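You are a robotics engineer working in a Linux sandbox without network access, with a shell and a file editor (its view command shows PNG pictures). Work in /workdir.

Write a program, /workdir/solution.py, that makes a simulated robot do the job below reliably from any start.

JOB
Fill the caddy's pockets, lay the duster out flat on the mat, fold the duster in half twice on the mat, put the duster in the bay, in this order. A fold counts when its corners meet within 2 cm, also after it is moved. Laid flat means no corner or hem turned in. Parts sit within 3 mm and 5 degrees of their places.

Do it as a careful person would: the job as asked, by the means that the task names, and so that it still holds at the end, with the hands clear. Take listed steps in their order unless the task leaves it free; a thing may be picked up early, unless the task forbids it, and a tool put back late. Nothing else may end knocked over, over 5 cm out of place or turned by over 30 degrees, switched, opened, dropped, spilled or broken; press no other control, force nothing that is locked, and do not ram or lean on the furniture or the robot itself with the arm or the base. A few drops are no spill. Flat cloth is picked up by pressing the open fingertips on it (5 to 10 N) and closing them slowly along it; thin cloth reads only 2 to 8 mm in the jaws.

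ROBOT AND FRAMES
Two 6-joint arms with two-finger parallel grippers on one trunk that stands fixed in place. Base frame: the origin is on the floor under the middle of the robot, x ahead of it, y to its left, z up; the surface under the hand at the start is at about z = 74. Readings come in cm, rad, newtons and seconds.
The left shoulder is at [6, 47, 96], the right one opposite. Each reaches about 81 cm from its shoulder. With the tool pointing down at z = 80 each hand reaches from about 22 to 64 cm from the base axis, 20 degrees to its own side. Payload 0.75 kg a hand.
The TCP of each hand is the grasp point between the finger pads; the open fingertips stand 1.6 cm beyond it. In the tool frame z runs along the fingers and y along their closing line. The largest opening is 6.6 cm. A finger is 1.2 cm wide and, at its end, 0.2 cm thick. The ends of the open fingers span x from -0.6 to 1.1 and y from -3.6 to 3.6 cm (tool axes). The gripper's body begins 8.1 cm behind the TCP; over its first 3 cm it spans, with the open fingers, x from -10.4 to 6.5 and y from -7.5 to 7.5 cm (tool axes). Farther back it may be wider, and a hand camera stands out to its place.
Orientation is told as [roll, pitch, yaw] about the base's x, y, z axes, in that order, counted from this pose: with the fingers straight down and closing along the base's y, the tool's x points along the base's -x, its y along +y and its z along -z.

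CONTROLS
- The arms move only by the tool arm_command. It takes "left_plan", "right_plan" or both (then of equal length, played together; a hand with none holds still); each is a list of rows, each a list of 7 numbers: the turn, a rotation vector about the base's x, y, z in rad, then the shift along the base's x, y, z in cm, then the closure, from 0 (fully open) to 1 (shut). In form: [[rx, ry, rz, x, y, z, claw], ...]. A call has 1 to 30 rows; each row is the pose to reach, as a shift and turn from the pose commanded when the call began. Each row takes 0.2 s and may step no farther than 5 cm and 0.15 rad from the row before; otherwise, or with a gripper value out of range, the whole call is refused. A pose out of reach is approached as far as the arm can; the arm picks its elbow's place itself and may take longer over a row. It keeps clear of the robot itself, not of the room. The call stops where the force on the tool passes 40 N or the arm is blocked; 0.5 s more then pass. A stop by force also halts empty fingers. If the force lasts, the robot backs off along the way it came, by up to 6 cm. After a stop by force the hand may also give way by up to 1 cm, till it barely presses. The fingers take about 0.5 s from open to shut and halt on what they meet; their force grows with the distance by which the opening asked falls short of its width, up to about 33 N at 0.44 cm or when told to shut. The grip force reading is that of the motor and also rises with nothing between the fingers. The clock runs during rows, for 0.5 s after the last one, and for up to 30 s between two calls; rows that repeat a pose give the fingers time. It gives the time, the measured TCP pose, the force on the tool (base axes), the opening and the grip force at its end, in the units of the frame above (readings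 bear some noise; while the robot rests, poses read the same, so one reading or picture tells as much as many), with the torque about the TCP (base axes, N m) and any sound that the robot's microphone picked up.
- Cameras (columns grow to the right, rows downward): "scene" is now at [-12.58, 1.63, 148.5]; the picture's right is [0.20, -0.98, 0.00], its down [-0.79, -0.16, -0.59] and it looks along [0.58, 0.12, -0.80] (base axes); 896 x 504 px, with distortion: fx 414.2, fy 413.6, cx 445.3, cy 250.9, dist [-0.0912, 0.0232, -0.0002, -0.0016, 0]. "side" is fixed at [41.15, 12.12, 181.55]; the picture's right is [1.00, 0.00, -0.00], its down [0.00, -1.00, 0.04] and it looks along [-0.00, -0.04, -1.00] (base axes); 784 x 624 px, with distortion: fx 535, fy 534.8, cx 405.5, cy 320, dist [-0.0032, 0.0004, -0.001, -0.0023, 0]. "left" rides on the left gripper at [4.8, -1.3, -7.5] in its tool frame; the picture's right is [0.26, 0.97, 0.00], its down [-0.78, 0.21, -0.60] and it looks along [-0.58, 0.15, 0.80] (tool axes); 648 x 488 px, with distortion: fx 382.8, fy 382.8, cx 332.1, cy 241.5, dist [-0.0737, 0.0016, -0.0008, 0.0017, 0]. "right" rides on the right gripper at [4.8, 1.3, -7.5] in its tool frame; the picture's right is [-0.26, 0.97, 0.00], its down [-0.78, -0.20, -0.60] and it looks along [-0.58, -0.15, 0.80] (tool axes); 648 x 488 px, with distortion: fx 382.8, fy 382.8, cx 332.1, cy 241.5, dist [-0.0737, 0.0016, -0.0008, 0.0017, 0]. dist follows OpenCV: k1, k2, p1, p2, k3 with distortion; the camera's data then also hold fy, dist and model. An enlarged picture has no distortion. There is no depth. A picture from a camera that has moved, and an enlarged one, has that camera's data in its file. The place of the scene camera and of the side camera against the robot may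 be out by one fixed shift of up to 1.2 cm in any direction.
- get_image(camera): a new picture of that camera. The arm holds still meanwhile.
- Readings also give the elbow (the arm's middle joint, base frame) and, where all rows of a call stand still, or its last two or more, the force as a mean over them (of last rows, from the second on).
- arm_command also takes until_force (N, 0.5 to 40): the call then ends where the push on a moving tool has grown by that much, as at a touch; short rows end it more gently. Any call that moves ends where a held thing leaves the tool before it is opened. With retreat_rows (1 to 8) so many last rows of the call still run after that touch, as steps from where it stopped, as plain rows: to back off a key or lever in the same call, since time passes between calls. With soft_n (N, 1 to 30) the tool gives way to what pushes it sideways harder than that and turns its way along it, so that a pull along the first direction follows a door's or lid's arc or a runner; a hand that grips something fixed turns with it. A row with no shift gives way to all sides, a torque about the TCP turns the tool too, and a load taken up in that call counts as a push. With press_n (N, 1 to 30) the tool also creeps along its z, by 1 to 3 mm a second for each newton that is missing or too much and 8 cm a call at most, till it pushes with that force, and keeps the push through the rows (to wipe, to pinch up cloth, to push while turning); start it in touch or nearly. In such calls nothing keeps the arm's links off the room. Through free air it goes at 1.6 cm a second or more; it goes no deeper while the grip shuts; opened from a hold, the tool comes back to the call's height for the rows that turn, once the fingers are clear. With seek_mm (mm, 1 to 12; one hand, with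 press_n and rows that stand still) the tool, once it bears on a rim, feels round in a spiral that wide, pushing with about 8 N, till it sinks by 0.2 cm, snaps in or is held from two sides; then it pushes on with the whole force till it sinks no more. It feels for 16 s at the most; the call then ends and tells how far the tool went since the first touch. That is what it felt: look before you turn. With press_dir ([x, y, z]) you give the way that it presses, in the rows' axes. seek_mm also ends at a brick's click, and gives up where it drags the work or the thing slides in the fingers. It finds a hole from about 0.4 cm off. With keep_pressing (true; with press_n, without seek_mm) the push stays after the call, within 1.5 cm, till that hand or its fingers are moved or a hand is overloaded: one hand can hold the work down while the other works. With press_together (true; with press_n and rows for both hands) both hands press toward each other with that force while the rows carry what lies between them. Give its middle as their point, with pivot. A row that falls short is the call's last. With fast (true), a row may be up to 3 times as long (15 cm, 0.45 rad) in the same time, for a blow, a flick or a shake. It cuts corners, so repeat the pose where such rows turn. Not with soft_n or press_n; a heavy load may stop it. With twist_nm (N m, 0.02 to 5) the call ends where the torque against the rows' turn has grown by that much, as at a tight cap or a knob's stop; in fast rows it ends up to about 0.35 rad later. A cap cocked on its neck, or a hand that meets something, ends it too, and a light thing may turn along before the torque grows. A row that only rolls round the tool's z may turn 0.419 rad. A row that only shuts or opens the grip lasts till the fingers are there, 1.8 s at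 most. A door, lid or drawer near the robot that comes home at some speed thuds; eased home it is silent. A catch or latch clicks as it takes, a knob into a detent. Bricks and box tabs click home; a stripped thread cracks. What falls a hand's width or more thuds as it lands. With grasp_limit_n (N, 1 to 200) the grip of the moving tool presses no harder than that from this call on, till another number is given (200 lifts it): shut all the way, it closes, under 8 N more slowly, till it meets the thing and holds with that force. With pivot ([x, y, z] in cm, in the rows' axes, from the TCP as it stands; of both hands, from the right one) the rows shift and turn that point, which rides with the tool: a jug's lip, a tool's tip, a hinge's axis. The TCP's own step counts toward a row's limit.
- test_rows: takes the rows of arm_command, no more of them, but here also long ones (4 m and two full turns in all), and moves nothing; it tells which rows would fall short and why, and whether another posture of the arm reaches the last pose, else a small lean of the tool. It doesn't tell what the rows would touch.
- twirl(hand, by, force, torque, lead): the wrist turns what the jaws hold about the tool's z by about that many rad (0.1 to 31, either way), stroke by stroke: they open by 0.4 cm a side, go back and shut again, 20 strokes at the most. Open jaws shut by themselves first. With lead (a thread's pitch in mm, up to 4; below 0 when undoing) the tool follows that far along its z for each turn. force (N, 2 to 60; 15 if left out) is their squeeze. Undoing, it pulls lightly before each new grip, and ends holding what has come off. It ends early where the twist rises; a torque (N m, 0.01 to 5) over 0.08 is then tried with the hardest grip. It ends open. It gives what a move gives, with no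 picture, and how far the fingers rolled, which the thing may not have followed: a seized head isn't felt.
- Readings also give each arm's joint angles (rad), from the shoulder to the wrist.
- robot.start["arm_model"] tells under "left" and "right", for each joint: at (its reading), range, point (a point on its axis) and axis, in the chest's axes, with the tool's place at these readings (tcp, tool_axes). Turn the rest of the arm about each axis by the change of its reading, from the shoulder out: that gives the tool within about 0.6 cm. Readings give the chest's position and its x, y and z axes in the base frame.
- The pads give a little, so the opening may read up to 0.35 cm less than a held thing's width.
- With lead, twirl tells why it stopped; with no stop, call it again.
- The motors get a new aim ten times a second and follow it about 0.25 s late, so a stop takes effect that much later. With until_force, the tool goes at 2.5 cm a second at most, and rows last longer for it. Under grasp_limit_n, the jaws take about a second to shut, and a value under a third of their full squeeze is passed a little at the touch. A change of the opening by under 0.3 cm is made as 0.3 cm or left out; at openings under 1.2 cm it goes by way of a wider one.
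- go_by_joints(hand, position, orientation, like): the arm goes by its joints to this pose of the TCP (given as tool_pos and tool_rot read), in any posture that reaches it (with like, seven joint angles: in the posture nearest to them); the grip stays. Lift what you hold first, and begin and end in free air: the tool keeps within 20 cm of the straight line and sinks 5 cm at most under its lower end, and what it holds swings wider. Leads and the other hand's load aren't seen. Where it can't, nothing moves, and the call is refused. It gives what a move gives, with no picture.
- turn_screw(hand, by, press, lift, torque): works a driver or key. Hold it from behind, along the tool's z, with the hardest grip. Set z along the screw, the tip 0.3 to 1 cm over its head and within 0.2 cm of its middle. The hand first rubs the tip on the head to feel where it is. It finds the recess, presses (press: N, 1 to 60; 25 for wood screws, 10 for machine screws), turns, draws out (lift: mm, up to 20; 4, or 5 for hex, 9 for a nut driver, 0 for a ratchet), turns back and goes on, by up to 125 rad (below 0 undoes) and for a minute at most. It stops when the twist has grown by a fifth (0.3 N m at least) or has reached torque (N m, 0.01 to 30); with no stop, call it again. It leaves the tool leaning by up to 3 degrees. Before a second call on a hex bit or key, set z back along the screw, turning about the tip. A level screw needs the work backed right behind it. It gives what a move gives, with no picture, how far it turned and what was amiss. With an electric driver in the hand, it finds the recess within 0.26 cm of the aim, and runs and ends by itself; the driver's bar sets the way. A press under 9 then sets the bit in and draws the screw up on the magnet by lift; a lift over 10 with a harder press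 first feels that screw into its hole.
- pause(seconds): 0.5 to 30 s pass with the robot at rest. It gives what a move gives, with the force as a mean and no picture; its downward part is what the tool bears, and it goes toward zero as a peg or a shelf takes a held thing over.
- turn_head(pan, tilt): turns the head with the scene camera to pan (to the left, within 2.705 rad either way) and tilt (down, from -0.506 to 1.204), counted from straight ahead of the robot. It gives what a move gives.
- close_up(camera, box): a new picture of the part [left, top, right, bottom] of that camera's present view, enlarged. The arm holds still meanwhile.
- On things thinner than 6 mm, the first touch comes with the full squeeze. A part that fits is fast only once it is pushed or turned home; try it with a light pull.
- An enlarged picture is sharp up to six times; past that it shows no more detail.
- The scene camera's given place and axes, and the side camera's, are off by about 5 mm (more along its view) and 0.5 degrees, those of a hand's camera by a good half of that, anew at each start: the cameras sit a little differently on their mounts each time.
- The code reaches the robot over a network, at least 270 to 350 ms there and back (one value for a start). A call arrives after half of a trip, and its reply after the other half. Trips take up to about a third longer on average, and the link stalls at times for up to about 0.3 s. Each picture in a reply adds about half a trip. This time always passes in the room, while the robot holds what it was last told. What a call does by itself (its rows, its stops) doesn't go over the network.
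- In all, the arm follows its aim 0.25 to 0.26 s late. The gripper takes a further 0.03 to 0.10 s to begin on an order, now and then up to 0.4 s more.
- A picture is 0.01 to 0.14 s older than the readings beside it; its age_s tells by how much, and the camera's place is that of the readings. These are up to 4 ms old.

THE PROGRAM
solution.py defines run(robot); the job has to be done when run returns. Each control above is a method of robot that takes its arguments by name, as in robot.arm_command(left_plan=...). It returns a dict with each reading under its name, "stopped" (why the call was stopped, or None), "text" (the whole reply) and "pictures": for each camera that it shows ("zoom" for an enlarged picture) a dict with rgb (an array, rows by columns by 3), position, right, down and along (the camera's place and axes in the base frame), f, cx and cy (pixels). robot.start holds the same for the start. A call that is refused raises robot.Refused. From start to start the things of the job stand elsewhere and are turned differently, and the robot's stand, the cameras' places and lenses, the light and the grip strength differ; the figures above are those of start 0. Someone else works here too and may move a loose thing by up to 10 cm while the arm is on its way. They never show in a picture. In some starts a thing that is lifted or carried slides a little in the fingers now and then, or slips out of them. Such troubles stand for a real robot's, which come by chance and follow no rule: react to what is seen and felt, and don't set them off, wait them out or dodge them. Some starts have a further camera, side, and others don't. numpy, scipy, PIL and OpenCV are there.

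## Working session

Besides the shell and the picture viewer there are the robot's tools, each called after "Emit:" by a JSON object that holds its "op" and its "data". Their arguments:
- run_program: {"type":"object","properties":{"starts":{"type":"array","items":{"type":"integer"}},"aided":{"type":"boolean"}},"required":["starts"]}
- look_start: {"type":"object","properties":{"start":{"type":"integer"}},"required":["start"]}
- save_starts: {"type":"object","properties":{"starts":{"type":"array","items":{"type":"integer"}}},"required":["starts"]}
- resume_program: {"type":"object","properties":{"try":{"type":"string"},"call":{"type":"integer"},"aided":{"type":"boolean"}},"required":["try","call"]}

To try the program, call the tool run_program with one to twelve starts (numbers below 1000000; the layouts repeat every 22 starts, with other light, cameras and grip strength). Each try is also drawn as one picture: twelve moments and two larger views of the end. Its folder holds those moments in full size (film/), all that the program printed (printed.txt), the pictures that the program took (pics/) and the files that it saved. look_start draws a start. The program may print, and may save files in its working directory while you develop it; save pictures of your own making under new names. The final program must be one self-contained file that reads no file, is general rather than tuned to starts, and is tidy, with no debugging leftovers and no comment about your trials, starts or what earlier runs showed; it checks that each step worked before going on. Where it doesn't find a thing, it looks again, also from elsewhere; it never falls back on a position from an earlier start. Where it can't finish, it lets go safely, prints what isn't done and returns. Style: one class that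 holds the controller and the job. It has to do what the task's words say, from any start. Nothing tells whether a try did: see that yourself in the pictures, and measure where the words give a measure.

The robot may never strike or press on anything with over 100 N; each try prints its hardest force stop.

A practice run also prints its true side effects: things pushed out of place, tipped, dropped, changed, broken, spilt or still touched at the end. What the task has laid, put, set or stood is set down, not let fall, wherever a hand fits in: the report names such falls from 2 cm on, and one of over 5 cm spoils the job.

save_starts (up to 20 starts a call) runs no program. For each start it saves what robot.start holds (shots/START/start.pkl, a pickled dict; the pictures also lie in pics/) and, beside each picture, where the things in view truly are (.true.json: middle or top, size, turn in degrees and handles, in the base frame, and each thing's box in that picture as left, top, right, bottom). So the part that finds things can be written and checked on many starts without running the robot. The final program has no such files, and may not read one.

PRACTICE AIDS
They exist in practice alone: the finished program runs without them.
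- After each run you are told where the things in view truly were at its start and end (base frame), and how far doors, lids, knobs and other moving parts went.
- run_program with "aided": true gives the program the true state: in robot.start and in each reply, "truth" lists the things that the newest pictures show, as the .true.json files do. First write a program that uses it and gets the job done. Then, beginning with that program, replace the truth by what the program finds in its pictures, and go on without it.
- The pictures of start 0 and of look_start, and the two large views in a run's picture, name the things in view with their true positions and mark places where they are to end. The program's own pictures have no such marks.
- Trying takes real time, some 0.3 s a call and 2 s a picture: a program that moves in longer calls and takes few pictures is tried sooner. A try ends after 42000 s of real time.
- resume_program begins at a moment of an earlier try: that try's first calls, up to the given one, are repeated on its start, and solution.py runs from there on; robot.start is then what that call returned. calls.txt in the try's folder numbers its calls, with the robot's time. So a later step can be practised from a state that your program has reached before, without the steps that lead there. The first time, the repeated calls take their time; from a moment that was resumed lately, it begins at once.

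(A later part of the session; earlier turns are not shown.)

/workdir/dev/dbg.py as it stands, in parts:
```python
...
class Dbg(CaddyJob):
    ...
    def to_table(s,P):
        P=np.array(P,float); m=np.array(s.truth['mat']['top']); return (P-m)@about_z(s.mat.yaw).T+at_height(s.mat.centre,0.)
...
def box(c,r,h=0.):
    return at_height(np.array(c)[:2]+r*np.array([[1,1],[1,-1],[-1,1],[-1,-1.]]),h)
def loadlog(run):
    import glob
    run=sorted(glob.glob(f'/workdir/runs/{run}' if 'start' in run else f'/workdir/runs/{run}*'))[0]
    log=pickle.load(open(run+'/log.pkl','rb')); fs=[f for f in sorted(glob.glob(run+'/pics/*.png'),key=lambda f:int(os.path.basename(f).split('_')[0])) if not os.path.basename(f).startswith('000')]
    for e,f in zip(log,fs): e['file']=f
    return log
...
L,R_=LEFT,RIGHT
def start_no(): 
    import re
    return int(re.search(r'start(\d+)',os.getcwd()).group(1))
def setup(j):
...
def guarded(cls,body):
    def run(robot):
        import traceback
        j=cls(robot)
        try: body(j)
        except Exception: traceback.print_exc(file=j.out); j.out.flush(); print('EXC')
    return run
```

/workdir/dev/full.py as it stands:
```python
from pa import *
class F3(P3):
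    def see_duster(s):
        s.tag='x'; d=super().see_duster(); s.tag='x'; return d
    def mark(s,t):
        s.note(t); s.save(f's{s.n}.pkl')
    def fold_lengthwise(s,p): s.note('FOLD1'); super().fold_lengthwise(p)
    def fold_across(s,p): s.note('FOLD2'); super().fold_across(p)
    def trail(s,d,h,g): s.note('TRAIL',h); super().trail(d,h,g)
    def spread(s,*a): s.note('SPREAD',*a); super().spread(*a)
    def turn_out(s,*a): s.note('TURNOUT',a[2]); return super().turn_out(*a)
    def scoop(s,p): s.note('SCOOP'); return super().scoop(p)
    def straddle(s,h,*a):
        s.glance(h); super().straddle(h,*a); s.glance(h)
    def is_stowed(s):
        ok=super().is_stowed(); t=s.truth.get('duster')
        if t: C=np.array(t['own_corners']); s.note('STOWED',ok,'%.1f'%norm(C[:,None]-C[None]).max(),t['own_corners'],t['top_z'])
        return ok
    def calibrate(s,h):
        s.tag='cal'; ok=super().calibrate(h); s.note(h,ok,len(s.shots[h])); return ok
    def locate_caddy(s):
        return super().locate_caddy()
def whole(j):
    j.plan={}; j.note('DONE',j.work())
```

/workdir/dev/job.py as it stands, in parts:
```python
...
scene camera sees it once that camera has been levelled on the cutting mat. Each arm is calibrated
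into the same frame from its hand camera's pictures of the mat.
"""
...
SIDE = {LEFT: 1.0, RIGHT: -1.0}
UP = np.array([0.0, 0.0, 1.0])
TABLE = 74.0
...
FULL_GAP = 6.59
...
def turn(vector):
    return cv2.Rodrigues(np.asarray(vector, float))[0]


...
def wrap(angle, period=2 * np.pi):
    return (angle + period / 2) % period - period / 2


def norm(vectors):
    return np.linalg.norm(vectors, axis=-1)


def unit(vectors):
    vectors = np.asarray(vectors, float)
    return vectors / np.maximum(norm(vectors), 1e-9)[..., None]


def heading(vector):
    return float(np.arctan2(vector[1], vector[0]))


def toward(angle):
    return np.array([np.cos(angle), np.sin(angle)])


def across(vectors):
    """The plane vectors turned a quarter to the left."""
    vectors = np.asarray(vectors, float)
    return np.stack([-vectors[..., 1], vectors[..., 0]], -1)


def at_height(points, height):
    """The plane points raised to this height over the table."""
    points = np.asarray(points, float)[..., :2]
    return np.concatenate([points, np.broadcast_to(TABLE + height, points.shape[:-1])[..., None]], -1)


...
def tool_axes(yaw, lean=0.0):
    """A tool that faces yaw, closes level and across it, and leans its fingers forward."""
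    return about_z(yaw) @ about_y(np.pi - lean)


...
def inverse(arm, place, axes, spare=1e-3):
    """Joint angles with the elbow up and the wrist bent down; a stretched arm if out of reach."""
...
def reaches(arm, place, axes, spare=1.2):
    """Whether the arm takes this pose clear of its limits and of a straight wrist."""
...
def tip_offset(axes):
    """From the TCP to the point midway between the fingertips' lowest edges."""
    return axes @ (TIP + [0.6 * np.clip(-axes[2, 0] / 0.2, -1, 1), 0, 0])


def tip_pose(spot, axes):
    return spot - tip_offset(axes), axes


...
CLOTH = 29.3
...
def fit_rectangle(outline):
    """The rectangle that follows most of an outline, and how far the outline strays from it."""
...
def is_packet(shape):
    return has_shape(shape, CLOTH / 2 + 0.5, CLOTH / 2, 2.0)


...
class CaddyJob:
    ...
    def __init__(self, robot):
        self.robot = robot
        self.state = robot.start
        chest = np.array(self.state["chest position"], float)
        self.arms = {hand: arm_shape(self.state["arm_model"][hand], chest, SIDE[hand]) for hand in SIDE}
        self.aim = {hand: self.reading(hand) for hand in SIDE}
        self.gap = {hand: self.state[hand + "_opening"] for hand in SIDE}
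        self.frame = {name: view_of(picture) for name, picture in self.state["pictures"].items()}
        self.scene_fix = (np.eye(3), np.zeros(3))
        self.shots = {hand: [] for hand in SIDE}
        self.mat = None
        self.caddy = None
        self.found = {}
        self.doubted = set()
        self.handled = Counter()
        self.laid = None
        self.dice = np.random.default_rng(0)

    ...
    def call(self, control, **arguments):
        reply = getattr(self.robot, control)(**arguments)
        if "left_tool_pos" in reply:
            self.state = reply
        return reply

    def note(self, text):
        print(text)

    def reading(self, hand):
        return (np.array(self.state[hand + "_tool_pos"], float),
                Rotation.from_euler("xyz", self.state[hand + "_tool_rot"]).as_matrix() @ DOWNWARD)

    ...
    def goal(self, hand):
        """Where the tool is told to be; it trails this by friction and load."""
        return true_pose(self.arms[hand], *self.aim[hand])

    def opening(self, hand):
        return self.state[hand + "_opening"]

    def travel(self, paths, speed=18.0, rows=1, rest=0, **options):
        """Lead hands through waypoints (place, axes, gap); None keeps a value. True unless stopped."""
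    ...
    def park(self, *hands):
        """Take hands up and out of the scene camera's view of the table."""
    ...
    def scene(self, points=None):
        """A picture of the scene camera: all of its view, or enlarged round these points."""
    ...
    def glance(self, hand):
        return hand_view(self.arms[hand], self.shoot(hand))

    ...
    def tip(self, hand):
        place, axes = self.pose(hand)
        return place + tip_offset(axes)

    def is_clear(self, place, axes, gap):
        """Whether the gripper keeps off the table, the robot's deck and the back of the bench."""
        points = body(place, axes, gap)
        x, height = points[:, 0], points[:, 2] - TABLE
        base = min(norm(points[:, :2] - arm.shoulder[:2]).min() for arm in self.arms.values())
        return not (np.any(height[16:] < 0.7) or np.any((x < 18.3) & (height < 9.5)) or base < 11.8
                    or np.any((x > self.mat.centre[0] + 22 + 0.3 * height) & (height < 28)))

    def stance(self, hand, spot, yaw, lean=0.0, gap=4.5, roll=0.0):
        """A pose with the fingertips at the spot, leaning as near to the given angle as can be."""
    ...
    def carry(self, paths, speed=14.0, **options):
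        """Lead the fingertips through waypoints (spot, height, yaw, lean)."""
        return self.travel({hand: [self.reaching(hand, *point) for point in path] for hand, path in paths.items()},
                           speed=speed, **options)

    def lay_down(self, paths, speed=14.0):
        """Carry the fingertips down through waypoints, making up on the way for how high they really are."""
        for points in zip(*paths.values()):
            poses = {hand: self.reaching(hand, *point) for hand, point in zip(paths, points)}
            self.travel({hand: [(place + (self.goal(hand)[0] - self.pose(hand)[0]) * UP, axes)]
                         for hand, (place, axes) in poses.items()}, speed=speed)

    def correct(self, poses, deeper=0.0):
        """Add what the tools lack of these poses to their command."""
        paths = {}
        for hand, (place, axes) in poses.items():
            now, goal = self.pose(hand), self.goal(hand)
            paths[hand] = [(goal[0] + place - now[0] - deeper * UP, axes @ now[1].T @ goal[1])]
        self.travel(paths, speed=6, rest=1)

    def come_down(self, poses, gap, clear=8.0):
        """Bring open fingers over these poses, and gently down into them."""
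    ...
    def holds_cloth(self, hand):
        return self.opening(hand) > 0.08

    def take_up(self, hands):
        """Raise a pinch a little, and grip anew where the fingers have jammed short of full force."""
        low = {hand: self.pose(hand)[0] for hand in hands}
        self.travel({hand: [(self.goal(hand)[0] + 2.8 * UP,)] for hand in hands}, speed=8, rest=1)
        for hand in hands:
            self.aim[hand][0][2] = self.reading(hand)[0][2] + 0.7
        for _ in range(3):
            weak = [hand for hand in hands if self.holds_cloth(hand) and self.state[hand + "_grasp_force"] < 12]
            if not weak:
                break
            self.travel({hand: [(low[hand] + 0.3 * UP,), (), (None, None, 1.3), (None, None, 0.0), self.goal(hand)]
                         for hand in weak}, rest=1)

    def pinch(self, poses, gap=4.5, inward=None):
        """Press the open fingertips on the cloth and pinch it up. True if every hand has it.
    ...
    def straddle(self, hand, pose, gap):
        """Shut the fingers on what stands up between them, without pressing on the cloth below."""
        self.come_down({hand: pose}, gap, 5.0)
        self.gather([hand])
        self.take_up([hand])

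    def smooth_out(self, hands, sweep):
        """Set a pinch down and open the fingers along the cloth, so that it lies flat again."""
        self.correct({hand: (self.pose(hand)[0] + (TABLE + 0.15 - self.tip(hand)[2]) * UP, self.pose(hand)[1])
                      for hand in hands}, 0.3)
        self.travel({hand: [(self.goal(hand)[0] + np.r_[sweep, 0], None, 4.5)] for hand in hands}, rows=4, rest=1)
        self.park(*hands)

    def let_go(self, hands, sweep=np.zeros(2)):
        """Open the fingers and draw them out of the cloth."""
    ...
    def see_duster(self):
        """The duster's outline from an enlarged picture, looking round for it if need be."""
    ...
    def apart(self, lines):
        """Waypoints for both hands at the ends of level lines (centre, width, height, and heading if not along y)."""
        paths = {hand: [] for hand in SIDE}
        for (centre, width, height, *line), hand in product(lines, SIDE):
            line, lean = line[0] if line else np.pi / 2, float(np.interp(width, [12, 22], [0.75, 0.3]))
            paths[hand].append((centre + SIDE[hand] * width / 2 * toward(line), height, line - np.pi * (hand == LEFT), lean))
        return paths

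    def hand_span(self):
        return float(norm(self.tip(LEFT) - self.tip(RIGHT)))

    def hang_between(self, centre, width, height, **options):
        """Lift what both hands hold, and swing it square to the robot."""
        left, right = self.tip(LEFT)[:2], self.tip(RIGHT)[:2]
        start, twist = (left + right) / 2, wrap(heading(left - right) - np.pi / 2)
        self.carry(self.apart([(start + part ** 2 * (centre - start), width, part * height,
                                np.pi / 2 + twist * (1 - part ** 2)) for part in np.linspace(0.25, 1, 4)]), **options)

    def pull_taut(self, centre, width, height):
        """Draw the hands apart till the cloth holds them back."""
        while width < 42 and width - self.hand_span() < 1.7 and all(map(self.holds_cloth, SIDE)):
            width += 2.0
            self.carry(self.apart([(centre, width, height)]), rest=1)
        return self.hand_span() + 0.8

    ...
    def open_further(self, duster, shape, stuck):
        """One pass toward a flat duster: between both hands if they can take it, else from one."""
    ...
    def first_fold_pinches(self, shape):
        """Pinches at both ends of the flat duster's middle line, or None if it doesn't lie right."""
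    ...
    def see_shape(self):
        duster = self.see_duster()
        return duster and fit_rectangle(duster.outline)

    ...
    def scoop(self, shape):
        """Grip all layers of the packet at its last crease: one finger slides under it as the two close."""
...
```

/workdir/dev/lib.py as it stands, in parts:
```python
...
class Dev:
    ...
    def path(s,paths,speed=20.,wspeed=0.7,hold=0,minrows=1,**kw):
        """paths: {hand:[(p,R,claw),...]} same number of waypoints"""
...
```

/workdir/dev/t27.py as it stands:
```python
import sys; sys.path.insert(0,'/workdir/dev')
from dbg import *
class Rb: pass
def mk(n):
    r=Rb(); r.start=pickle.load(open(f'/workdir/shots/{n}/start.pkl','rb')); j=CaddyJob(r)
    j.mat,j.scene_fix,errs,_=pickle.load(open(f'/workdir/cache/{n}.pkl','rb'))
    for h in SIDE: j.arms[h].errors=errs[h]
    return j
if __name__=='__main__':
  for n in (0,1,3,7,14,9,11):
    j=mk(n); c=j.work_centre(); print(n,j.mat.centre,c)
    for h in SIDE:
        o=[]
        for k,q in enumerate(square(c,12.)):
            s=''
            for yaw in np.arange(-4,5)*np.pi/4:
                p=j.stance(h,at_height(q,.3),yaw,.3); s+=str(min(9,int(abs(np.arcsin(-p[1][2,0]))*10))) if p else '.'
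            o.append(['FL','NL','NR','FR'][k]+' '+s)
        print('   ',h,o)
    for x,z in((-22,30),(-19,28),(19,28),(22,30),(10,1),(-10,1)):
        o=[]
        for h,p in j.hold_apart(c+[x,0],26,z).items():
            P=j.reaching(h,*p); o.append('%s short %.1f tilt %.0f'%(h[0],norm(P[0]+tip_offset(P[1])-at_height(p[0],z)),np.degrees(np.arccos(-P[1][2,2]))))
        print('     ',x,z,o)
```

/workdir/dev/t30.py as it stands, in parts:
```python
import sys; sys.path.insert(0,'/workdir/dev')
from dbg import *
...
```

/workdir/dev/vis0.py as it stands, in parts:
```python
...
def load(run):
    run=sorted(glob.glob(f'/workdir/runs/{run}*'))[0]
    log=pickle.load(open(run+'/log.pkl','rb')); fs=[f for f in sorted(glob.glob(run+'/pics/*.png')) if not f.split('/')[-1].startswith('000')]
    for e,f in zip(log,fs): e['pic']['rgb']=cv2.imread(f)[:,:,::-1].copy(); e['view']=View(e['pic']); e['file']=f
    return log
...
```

```bash
cd /workdir; cat > dev/x1.py <<'E'
from full import *
import job
LAND={'A':(2,4.5,4.5),'B':(2,0,9),'C':(1,6.7,0),'D':(3.5,2.25,8),'E':(0,2.25,5)}
class X(F3):
    limit=3300
    def blocks(s,besides=None): return []
    def work_centre(s,on_mat=True): return super().work_centre(True)
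    def late(s): return time.time()-s.t0>s.limit
    def corners(s): return s.to_table(s.truth['duster']['own_corners'])
    def err(s,tag):
        C=s.corners(); t=s.truth['duster']; s.note('ERR',tag,'max %.1f'%norm(C[:,None]-C[None]).max(),'top %.1f'%(t['top_z']-74),*[c for c in C-np.r_[C.mean(0)[:2],74]])
    def reaching(s,hand,spot,height,yaw,lean=0.,roll=0.):
        spot=at_height(spot,height); out=unit((spot-s.arms[hand].shoulder)[:2]); twist=wrap(heading(out)-yaw)
        more=np.arange(lean,.8,.08) if abs(twist)<1.1 else []
        opts=[(0.,0.,l) for l in more]+[(t,sh,more[-1] if len(more) else lean) for t,sh in sorted(product(np.arange(0,1.2,.04),(0,.1,.25)),key=lambda c:c[0]+3*c[1])]
        for short in np.arange(0,30,1.5):
            for tilt,share,l in opts:
                axes=turn(tilt*np.r_[-across(out),0])@turn(np.r_[roll*toward(yaw),0])@tool_axes(yaw+share*twist,l)
                pose=tip_pose(spot-np.r_[short*out,0],axes)
                if reaches(s.arms[hand],*pose) and s.is_clear(*pose,0.): return pose
            if abs(roll)>.05: return s.reaching(hand,spot,height,yaw,lean,np.sign(roll)*max(abs(roll)-.1,0))
        return s.goal(hand)
    def spread(s,way,on_mat):
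        v=s.lands[s.handled['spread']%len(s.lands)]; s.handled['spread']+=1; o,f,d=LAND[v]; s.note('SPREAD',way,on_mat,v)
        centre,width,way=s.work_centre(),s.hand_span()+.8,np.array([way,0])
        s.hang_between(centre-8*way,width,30.); width=s.pull_taut(centre-8*way,width,30.)
        hem=centre+CLOTH/2*way; end=hem-(.3+f+d)*way
        s.carry(s.apart([(hem-33*way,width,27.)]),rest=3)
        s.lay_down(s.apart([(p,width,h) for p,h in((hem-20*way,14),(end+(o-1.5)*way,5.5),(end+o*way,4.2),(end,1.))]))
        s.note('  down',*[f"{h[0]} {s.tip(h)} o={s.opening(h)}" for h in SIDE])
        s.correct({h:(s.pose(h)[0]+(TABLE+.15-s.tip(h)[2])*UP,s.pose(h)[1]) for h in SIDE},.3)
        s.travel({h:[(s.goal(h)[0]+np.r_[(f-2.25)*way,0],None,4.5)] for h in SIDE},rows=4,rest=1)
        if d: s.travel({h:[(s.goal(h)[0]+np.r_[d*way+[0,.5*SIDE[h]],0],)] for h in SIDE},speed=8,rest=1,press_n=3,press_dir=[0,0,-1])
        s.park(*SIDE); s.laid=[hem-4.8*way+[0,side*width/2] for side in(1,-1)]
    def fold_lengthwise(s,poses):
        roll,over,sweep=s.f1; s.note('FOLD1',s.f1); C0=s.corners()
        if not s.pinch(poses): s.smooth_out(SIDE,[0,0]); return
        width=s.hand_span()+.8+s.wide
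        end=np.array([np.clip(42,*(s.mat.centre[0]+np.array([-8,8])))-5.,s.work_centre()[1]])
        s.hang_between(end+[16,0],width,15.5,speed=10,rest=3)
        P=s.apart([(end+[b,0],width,h) for b,h in((12,12),(1.5-over,4.5),(-over,3.2),(0,1.))])
        s.lay_down({h:[(*p,SIDE[h]*roll*k) for p,k in zip(P[h],(.5,1,1,1))] for h in SIDE},10)
        s.note('  down',*[f"{h[0]} {s.tip(h)} z={s.pose(h)[1][:,2]}" for h in SIDE])
        s.let_go(SIDE,np.array([-sweep,0])); s.laid=[end+[0,side*width/2] for side in(1,-1)]
        o=np.argsort(-C0[:,0]); s.far=sorted(o[:2],key=lambda k:-C0[k,1]); s.near=sorted(o[2:],key=lambda k:-C0[k,1])
    def err1(s,tag):
        C=s.corners(); E=[C[b]-C[a] for a,b in zip(s.far,s.near)]; s.note('ERR',tag,*E,'top %.1f'%(s.truth['duster']['top_z']-74)); return E
    def nudge(s,shape):
        C=s.corners(); poses={}; drags={}
        for h,a,b in zip(SIDE,s.far,s.near):
            drags[h]=(C[a]-C[b])*[1,1,0]; spot=C[b][:2]+[-6.,-2.2*SIDE[h]]
            poses[h]=s.stance(h,at_height(spot,.5),-SIDE[h]*np.pi/2,.3,0.)
        if not all(poses.values()): s.note('no nudge'); return
        s.come_down(poses,1.)
        s.travel({h:[(),(),(),(s.goal(h)[0]+drags[h]+.4*unit(drags[h]),)] for h in SIDE},speed=3,rest=2,press_n=2,press_dir=[0,0,-1]); s.park(*SIDE)
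    def fold_across(s,shape):
        deep,lift,roll=s.f2; s.note('FOLD2',s.f2)
        hand=L if shape.centre[1]>5 else R_; out=toward(shape.yaw); middle=shape.centre+0.0*across(out)
        crease=s.stance(hand,at_height(middle-(shape.size[0]/2-deep)*out,.3),shape.yaw,gap=6.5)
        if not(crease and s.pinch({hand:crease},6.5,shape.centre)): s.park(hand); return
        s.travel({hand:[(crease[0]+lift*UP,),(crease[0]+.6*UP,),(None,None,2.),(crease[0]+8*UP,)]},speed=7); s.glance(hand); s.park(hand)
        r=s.see_shape(); C=s.corners(); s.note('ERR ridge',*[C[b]-C[a] for a,b in zip(s.far,s.near)],'lower %.1f upper %.1f'%(norm(C[s.far[0]]-C[s.far[1]]),norm(C[s.near[0]]-C[s.near[1]])),'top %.1f'%(s.truth['duster']['top_z']-74))
        h=max(.45,s.truth['duster']['top_z']-74-3.2); s.straddle(hand,s.stance(hand,at_height(middle,min(h,1.2)),shape.yaw),4.5)
        if not s.holds_cloth(hand): s.park(hand); return
        end=np.array([middle[0],s.work_centre()[1]-2]); roll=roll*(hand==R_)
        s.carry({hand:[(middle,11.,shape.yaw),(end+[0,15],15.5,0.)]},speed=10,rest=3); s.scene(box(s.tip(hand),16,6.))
        s.lay_down({hand:[(end+[0,b],h,0.,0.,roll*k) for b,h,k in((11,12,.5),(1.5,5,1),(0,3.5,1),(0,1.2,1))]},10)
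        s.note('  down',s.tip(hand),s.pose(hand)[1][:,2]); s.let_go([hand],np.array([0,-3.5]))
        s.laid=[end+[side*CLOTH/4,0] for side in(1,-1)]
    def fake_bay(s,shape):
        start=s.tip(R_)[:2]; end=np.array([start[0]+2,s.mat.centre[1]-15])
        s.carry({R_:[(start+[.5,-3],4.,shape.yaw),(end+[0,8],7.,0.)]},speed=10)
        s.lay_down({R_:[(end+[0,3.5],5.,0.),(end,2.,0.)]},8); s.let_go([R_],np.array([0,-1.]))
    def cycle(s):
        while not s.late():
            duster=s.see_duster(); shape=fit_rectangle(duster.outline); poses=s.first_fold_pinches(shape)
            if not poses:
                s.largest,s.stuck=(duster.area,0) if duster.area>s.largest+20 else (s.largest,s.stuck+1)
                s.open_further(duster,shape,s.stuck); continue
            s.largest=s.stuck=0
            s.fold_lengthwise(poses); shape=s.see_shape(); E=s.err1('fold1')
            if s.do_nudge and max(map(norm,E))<4: s.nudge(shape); shape=s.see_shape(); E=s.err1('nudged')
            if max(map(norm,E))>3: continue
            s.fold_across(shape); shape=s.see_shape(); s.err('fold2')
            if is_packet(shape) and s.scoop(shape):
                s.fake_bay(shape); shape=s.see_shape(); s.err('moved')
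        s.see_duster()
V={7:('AB',(0,0,3.5),(.5,4,0),0,0), 9:('BC',(.7,0,3.5),(.5,4,.7),0,0), 10:('CD',(.7,1.5,3.5),(0.,4,.7),0,0), 11:('DE',(.7,0,3.5),(1.,7,0),1,0),
   13:('EA',(0,1.5,3.5),(.5,7,.7),0,1), 14:('AC',(.7,0,3.5),(0.,7,0),0,1), 16:('BD',(.7,1.5,3.5),(.5,4,0),1,1), 19:('CE',(0,0,3.5),(1.,4,.7),1,1),
   6:('DA',(.7,0,3.5),(0.,4,0),0,0), 8:('EB',(.7,1.5,3.5),(.5,7,0),0,1), 12:('CA',(0,1.5,3.5),(1.,4,0),1,0), 15:('AD',(.45,0,3.5),(.5,4,0),0,1)}
def main(j):
    j.lands,j.f1,j.f2,j.do_nudge,j.wide=V[start_no()]; j.plan={}; j.largest=j.stuck=0
    setup(j); j.cycle()
E
cat > solution.py <<'E'
import sys; sys.path.insert(0,'/workdir/dev')
from x1 import *
run=guarded(X,main)
E
cat > dev/fake.py <<'E'
"a kinematic stand-in for the robot, to catch errors in dev code"
import sys; sys.path.insert(0,'/workdir/dev')
from dbg import *
class Fake:
    def __init__(s,n,pics):
        s.start=pickle.load(open(f'/workdir/shots/{n}/start.pkl','rb')); s.st={k:v for k,v in s.start.items() if k!='pictures'}; s.pics=pics; s.rows=0
    def reply(s,**k): return {**s.st,'stopped':None,'text':'','pictures':{},**k}
    def arm_command(s,**k):
        for h in SIDE:
            if h+'_plan' in k:
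                P=np.array(k[h+'_plan']); assert len(P)<=30; D=np.diff(np.vstack([np.zeros(7),P]),axis=0); assert norm(D[:,3:6]).max()<5.01
                r=P[-1]; s.st[h+'_tool_pos']=np.array(s.st[h+'_tool_pos'])+r[3:6]
                s.st[h+'_tool_rot']=(Rotation.from_rotvec(r[:3])*Rotation.from_euler('xyz',s.st[h+'_tool_rot'])).as_euler('xyz')
                s.st[h+'_opening']=max(.4,(1-r[6])*FULL_GAP); s.st[h+'_grasp_force']=30
        s.st['t']+=.2*len(P)+.9; return s.reply()
    def pause(s,seconds): return s.reply()
    def turn_head(s,**k): return s.reply()
    def get_image(s,camera,**k):
        e=s.pics[0]; return s.reply(pictures={camera:{**e['pic'],'rgb':cv2.imread(e['file'])[:,:,::-1].copy()}},truth=list(e['truth'].values()))
    def close_up(s,camera,box):
        r=s.get_image(camera); r['pictures']['zoom']=r['pictures'][camera]; return r
def fake(cls,n,run,calls):
    os.makedirs(f'/tmp/f_start{n}',exist_ok=True); os.chdir(f'/tmp/f_start{n}')
    E={e['n']:e for e in loadlog(run)}; r=Fake(n,[E[calls[0]]]); j=cls(r); e=E[calls[0]]
    j.mat,j.scene_fix,j.arms=e['mat'],e['fix'],e['arms']; j.frame['scene']=pickle.load(open(f'/workdir/cache/{n}.pkl','rb'))[3]; j.plan={}; j.park(L,R_)
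    return j,r,E
E
ls shots | head -30; cat > /tmp/t.py <<'E'
import sys; sys.path.insert(0,'/workdir/dev')
from fake import *
from x1 import *
j,r,E=fake(X,14,'044_start14',[218]); j.lands,j.f1,j.f2,j.do_nudge,j.wide=V[9]
d=j.see_duster(); sh=fit_rectangle(d.outline); j.laid=[np.array([30,0.])]*2
t=time.time(); j.open_further(d,sh,0); j.spread(-1,True); print(time.time()-t)
j.fold_lengthwise(j.first_fold_pinches(sh)); r.pics=[E[230]]; sh=j.see_shape(); j.err1('f1'); j.nudge(sh); j.fold_across(sh); j.err('f2'); j.scoop(sh); j.fake_bay(sh)
print(open('log.txt').read())
E
python3 /tmp/t.py
```

```text
0
1
10
11
12
13
14
15
16
17
18
19
2
20
21
22
23
24
25
3
4
5
6
7
8
9
0.5031015872955322
[2|p1|t4|r0] LOOK 0.99 at [ 0.43 -3.44] [28.68 29.56] -0 [0.67 0.57 0.26 0.22] 0.54 true 0.96 top 1.3 [29.0, 28.4, 29.1, 28.7, 40.7, 40.8]
[2|p1|t4|r0] pair (np.float64(0.93), np.float64(1.0))
[5|p1|t11|r0]   at l e=[-0. -0. -0.] lean=16 F=0.3 r e=[0. 0. 0.] lean=16 F=-0.2
[7|p1|t15|r0]   up l [52.83 12.57 77.1 ] o=0.4 g=30 r [ 52.89 -12.84  77.1 ] o=0.4 g=30
[7|p1|t15|r0] SPREAD 1.0 True B
[16|p1|t29|r0]   width 43.0
[21|p1|t38|r0]   down l [48.85 22.86 75.  ] o=0.4 r [ 48.84 -20.15  75.  ] o=0.4
[25|p1|t48|r0] SPREAD -1 True C
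[26|p1|t55|r1]   width 107.6
[31|p1|t64|r1]   down l [35.85 55.16 75.  ] o=6.59 r [ 35.84 -52.44  75.  ] o=6.59
[34|p1|t72|r1] FOLD1 (0.7, 0, 3.5)
[37|p1|t79|r1]   at l e=[-0. -0.  0.] lean=16 F=0.3 r e=[ 0. -0. -0.] lean=16 F=-0.2
[39|p1|t83|r1]   up l [41.62 12.24 77.1 ] o=0.4 g=30 r [ 41.53 -12.24  77.1 ] o=0.4 g=30
[44|p1|t94|r1]   down l [37.01 14.   75.  ] z=[ 0.19 -0.3  -0.94] r [ 36.98 -11.31  75.  ] z=[ 0.54  0.29 -0.79]
[47|p2|t102|r1] LOOK 0.48 at [ 0.05 -1.87] [13.89 29.67] 1 [0.62 0.53 0.26 0.39] 0.56 true 0.5 top 1.9 [29.0, 1.9, 29.3, 0.8, 29.3, 29.0]
[47|p2|t102|r1] ERR f1 [-0.8  0.  -0.1] [-1.9 -0.3  0. ] top 1.9
[50|p2|t109|r1]   at l e=[-0. -0.  0.] lean=16 F=0.3 r e=[ 0. -0. -0.] lean=16 F=-0.2
[52|p2|t116|r1] FOLD2 (0.5, 4, 0.7)
[55|p2|t124|r1]   at r e=[-0.  0.  0.] lean=-1 F=-0.2
[57|p2|t129|r1]   up r [34.92  1.72 77.1 ] o=0.4 g=30
[61|p4|t137|r1] LOOK 0.48 at [ 0.05 -1.87] [13.89 29.67] 1 [0.62 0.53 0.26 0.39] 0.56 true 0.5 top 1.9 [29.0, 1.9, 29.3, 0.8, 29.3, 29.0]
[61|p4|t137|r1] ERR ridge [-0.8  0.  -0.1] [-1.9 -0.3  0. ] lower 29.0 upper 29.3 top 1.9
[65|p5|t144|r1]   at r e=[ 0. -0.  0.] lean=6 F=-0.2
[67|p5|t148|r1]   up r [41.37  1.83 77.25] o=0.4 g=30
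[74|p7|t159|r1]   down [41.36 -0.65 75.2 ] [-0.    0.64 -0.77]
[76|p7|t166|r1] ERR f2 max 29.3 top 1.9 [ 0.33 14.57  0.2 ] [  1.02 -14.43   0.1 ] [ -0.88 -14.72   0.1 ] [-0.47 14.58  0.1 ]
[76|p7|t166|r1] SCOOP
[79|p7|t173|r1]   at r e=[0. 0. 0.] lean=-1 F=-0.2
[82|p7|t178|r1]   up r [41.17 -9.31 76.55] o=0.4 g=30
```

```bash
cd /workdir; cat > /tmp/t.py <<'E'
import sys; sys.path.insert(0,'/workdir/dev')
from t27 import *
for n in (0,1,7,14,9,11):
    j=mk(n); wc=j.work_centre(); x=np.clip(42,*(j.mat.centre[0]+np.array([-8,8])))-5
    print(n,j.mat.centre,x,wc)
    for h in SIDE:
        for lean in (.1,.3):
            o=[]
            for roll in (0,.2,.35,.5,.7):
                yaw=-SIDE[h]*np.pi/2; ax=turn(np.r_[SIDE[h]*roll*toward(yaw),0])@tool_axes(yaw,lean)
                P=tip_pose(at_height([x,wc[1]+SIDE[h]*12.5],1.),ax); q=inverse(j.arms[h],*P)
                o.append('%5.2f/%.2f%s'%(q[3],q[4],' ' if j.is_clear(*P,3.2) else 'x')+('!' if norm(P[0]-20*ax[:,2]-j.arms[h].shoulder)>59.4 else ' '))
            print('   ',h[0],lean,*o)
E
python3 /tmp/t.py
```

```text
0 [50.9  18.12] 37.89966946754813 [48.55 15.77]
    l 0.1  0.16/0.60   -0.06/0.33   -0.73/0.17   -1.93/0.24   -2.32/0.53x 
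    l 0.3  0.56/0.54    0.78/0.27    1.85/0.11    3.08/0.26   -2.93/0.60x 
    r 0.1  0.06/1.21   -0.15/0.99   -0.34/0.88   -0.58/0.80   -0.92/0.79x 
    r 0.3  0.22/0.90   -0.01/0.68   -0.28/0.55   -0.65/0.49   -1.18/0.52x 
1 [49.1 13.6] 37.0 [46.75 11.25]
    l 0.1  0.14/0.63   -0.13/0.38   -0.70/0.25   -1.57/0.28   -2.05/0.52x 
    l 0.3  0.54/0.53    0.63/0.24    1.68/0.04   -2.82/0.23   -2.69/0.55x 
    r 0.1  0.07/1.02   -0.16/0.83   -0.39/0.73   -0.67/0.68   -1.05/0.70x 
    r 0.3  0.26/0.76    0.01/0.55   -0.32/0.43   -0.81/0.38   -1.41/0.47x 
7 [50.77  7.99] 37.770852340052336 [48.42  5.64]
    l 0.1  0.12/0.71   -0.15/0.48   -0.57/0.36   -1.19/0.34   -1.75/0.51x 
    l 0.3  0.46/0.56    0.37/0.29   -0.13/0.08   -2.23/0.17   -2.41/0.47x 
    r 0.1  0.08/0.90   -0.16/0.70   -0.43/0.59   -0.78/0.55   -1.24/0.61x 
    r 0.3  0.32/0.68    0.08/0.44   -0.33/0.30   -1.05/0.27   -1.73/0.42x 
14 [41.34  3.73] 37.0 [43.5   1.38]
    l 0.1  0.10/0.75   -0.17/0.54   -0.53/0.44   -1.02/0.42   -1.53/0.54x 
    l 0.3  0.42/0.58    0.22/0.32   -0.37/0.15   -1.72/0.19   -2.16/0.45x 
    r 0.1  0.09/0.80   -0.17/0.60   -0.49/0.49   -0.92/0.47   -1.41/0.57x 
    r 0.3  0.38/0.61    0.15/0.36   -0.37/0.21   -1.42/0.21   -1.99/0.44x 
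9 [39.68 -6.  ] 37.0 [42.03 -3.65]
    l 0.1  0.09/0.84   -0.17/0.65   -0.47/0.54   -0.85/0.51   -1.32/0.59x 
    l 0.3  0.35/0.64    0.11/0.39   -0.37/0.25   -1.23/0.24   -1.86/0.43x 
    r 0.1  0.11/0.72   -0.16/0.50   -0.56/0.39   -1.11/0.38   -1.64/0.53x 
    r 0.3  0.45/0.56    0.30/0.29   -0.34/0.11   -1.99/0.18   -2.29/0.46x 
11 [ 45.48 -10.9 ] 37.0 [43.5  -8.55]
    l 0.1  0.07/0.95   -0.16/0.76   -0.42/0.66   -0.73/0.61   -1.14/0.66x 
    l 0.3  0.29/0.71    0.04/0.49   -0.34/0.36   -0.93/0.32   -1.56/0.45x 
    r 0.1  0.13/0.65   -0.15/0.42   -0.65/0.30   -1.38/0.31   -1.90/0.52x 
    r 0.3  0.51/0.53    0.50/0.25    0.37/0.03   -2.57/0.20   -2.55/0.52x 
```

```bash
cd /workdir; python3 - <<'E'
s=open('dev/x1.py').read()
s=s.replace("{h:[(*p,SIDE[h]*roll*k) for p,k in zip(P[h],(.5,1,1,1))] for h in SIDE}","{h:[(*p[:3],.12 if roll else p[3],SIDE[h]*roll*k) for p,k in zip(P[h],(.3,1,1,1))] for h in SIDE}")
s=s.replace("(.7,0,3.5)","(.52,0,3.5)").replace("(.7,1.5,3.5)","(.52,1.5,3.5)").replace("(.45,0,3.5)","(.3,0,3.5)")
s=s.replace("more=np.arange(lean,.8,.08) if abs(twist)<1.1 else []","more=np.arange(lean,.8,.08) if abs(twist)<1.1 and not roll else []")
s=s.replace("[(0.,0.,l) for l in more]+[(t,sh,more[-1] if len(more) else lean) for t,sh in sorted(product(np.arange(0,1.2,.04),(0,.1,.25)),key=lambda c:c[0]+3*c[1])]","[(0.,0.,l) for l in more]+[(t,sh,more[-1] if len(more) else lean) for t,sh in sorted(product(np.arange(0,.1 if roll else 1.2,.04),(0,.1,.25)),key=lambda c:c[0]+3*c[1])]")
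s=s.replace("if abs(roll)>.05: return","if roll: return")
open('dev/x1.py','w').write(s)
E
cat > /tmp/t.py <<'E'
import sys; sys.path.insert(0,'/workdir/dev')
from fake import *
from x1 import *
j,r,E=fake(X,14,'044_start14',[218]); j.lands,j.f1,j.f2,j.do_nudge,j.wide=V[9]
d=j.see_duster(); sh=fit_rectangle(d.outline); j.laid=[np.array([30,0.])]*2
j.fold_lengthwise(j.first_fold_pinches(sh)); r.pics=[E[230]]; sh=j.see_shape(); j.err1('f1'); j.nudge(sh); j.fold_across(sh); j.err('f2'); j.scoop(sh); j.fake_bay(sh)
print(open('log.txt').read())
for n in (7,14,9,11):
  from t27 import mk
  k=mk(n); j.mat,j.arms=k.mat,k.arms; c=j.work_centre()
  for way in(1,-1):
    o=[]
    for x,z in((CLOTH/2-33,27),(CLOTH/2-20,14),(CLOTH/2-6,4),(CLOTH/2-9,1),(CLOTH/2-2.5,.3)):
        for h,p in j.apart([(c+[x*way,0],25,z)]).items():
            P=j.reaching(h,*p[0]); o.append('%.0f:%s'%(norm(P[0]+tip_offset(P[1])-at_height(p[0][0],z)),np.round(P[1][:2,2],1)))
    print(n,way,*o)
E
python3 /tmp/t.py | grep -v " at \| up "
```

```text
[2|p1|t4|r0] FOLD1 (0.52, 0, 3.5)
[12|p1|t25|r0]   down l [37.02 14.   75.  ] z=[ 0.49 -0.12 -0.86] r [ 36.97 -11.29  75.  ] z=[ 0.49  0.12 -0.86]
[15|p2|t33|r0] ERR f1 [-0.8  0.  -0.1] [-1.9 -0.3  0. ] top 1.9
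[20|p2|t47|r0] FOLD2 (0.5, 4, 0.7)
[29|p4|t67|r1] ERR ridge [-0.8  0.  -0.1] [-1.9 -0.3  0. ] lower 29.0 upper 29.3 top 1.9
[42|p7|t90|r1]   down [41.36 -0.65 75.2 ] [-0.    0.64 -0.77]
[44|p7|t97|r1] ERR f2 max 29.3 top 1.9 [ 0.33 14.57  0.2 ] [  1.02 -14.43   0.1 ] [ -0.88 -14.72   0.1 ] [-0.47 14.58  0.1 ]
[44|p7|t97|r1] SCOOP

7 1 0:[ 0.  -0.3] 0:[0.  0.3] 0:[ 0.  -0.3] 0:[0.  0.3] 0:[ 0.  -0.3] 0:[0.  0.5] 0:[ 0.  -0.3] 0:[0.  0.4] 0:[ 0.  -0.3] 0:[0.2 0.7]
7 -1 0:[ 0.4 -0.5] 0:[0.3 0.9] 0:[ 0.  -0.3] 0:[0.  0.4] 0:[ 0.  -0.3] 0:[0.  0.3] 0:[ 0.  -0.3] 0:[0.  0.3] 0:[ 0.  -0.3] 0:[0.  0.3]
14 1 0:[ 0.  -0.3] 0:[0.  0.3] 0:[ 0.  -0.3] 0:[0.  0.3] 0:[ 0.  -0.3] 0:[0.  0.3] 0:[ 0.  -0.3] 0:[0.  0.3] 0:[ 0.  -0.3] 0:[0.  0.3]
14 -1 0:[ 0.1 -0.7] 0:[0.1 0.8] 0:[ 0.  -0.3] 0:[0.  0.3] 0:[ 0.  -0.3] 0:[0.  0.3] 0:[ 0.  -0.3] 0:[0.  0.3] 0:[ 0.  -0.3] 0:[0.  0.3]
9 1 0:[ 0.  -0.3] 0:[0.  0.3] 0:[ 0.  -0.3] 0:[0.  0.3] 0:[ 0.  -0.3] 0:[0.  0.3] 0:[ 0.  -0.3] 0:[0.  0.3] 0:[ 0.  -0.3] 0:[0.  0.3]
9 -1 0:[ 0.1 -0.8] 0:[0.1 0.7] 0:[ 0.  -0.3] 0:[0.  0.3] 0:[ 0.  -0.3] 0:[0.  0.3] 0:[ 0.  -0.3] 0:[0.  0.3] 0:[ 0.  -0.3] 0:[0.  0.3]
11 1 0:[ 0.  -0.3] 0:[0.  0.3] 0:[ 0.  -0.3] 0:[0.  0.3] 0:[ 0.  -0.3] 0:[0.  0.3] 0:[ 0.  -0.3] 0:[0.  0.3] 0:[ 0.  -0.5] 0:[0.  0.3]
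11 -1 0:[ 0.2 -0.8] 0:[0.2 0.4] 0:[ 0.  -0.3] 0:[0.  0.3] 0:[ 0.  -0.3] 0:[0.  0.3] 0:[ 0.  -0.3] 0:[0.  0.3] 0:[ 0.  -0.3] 0:[0.  0.3]
```

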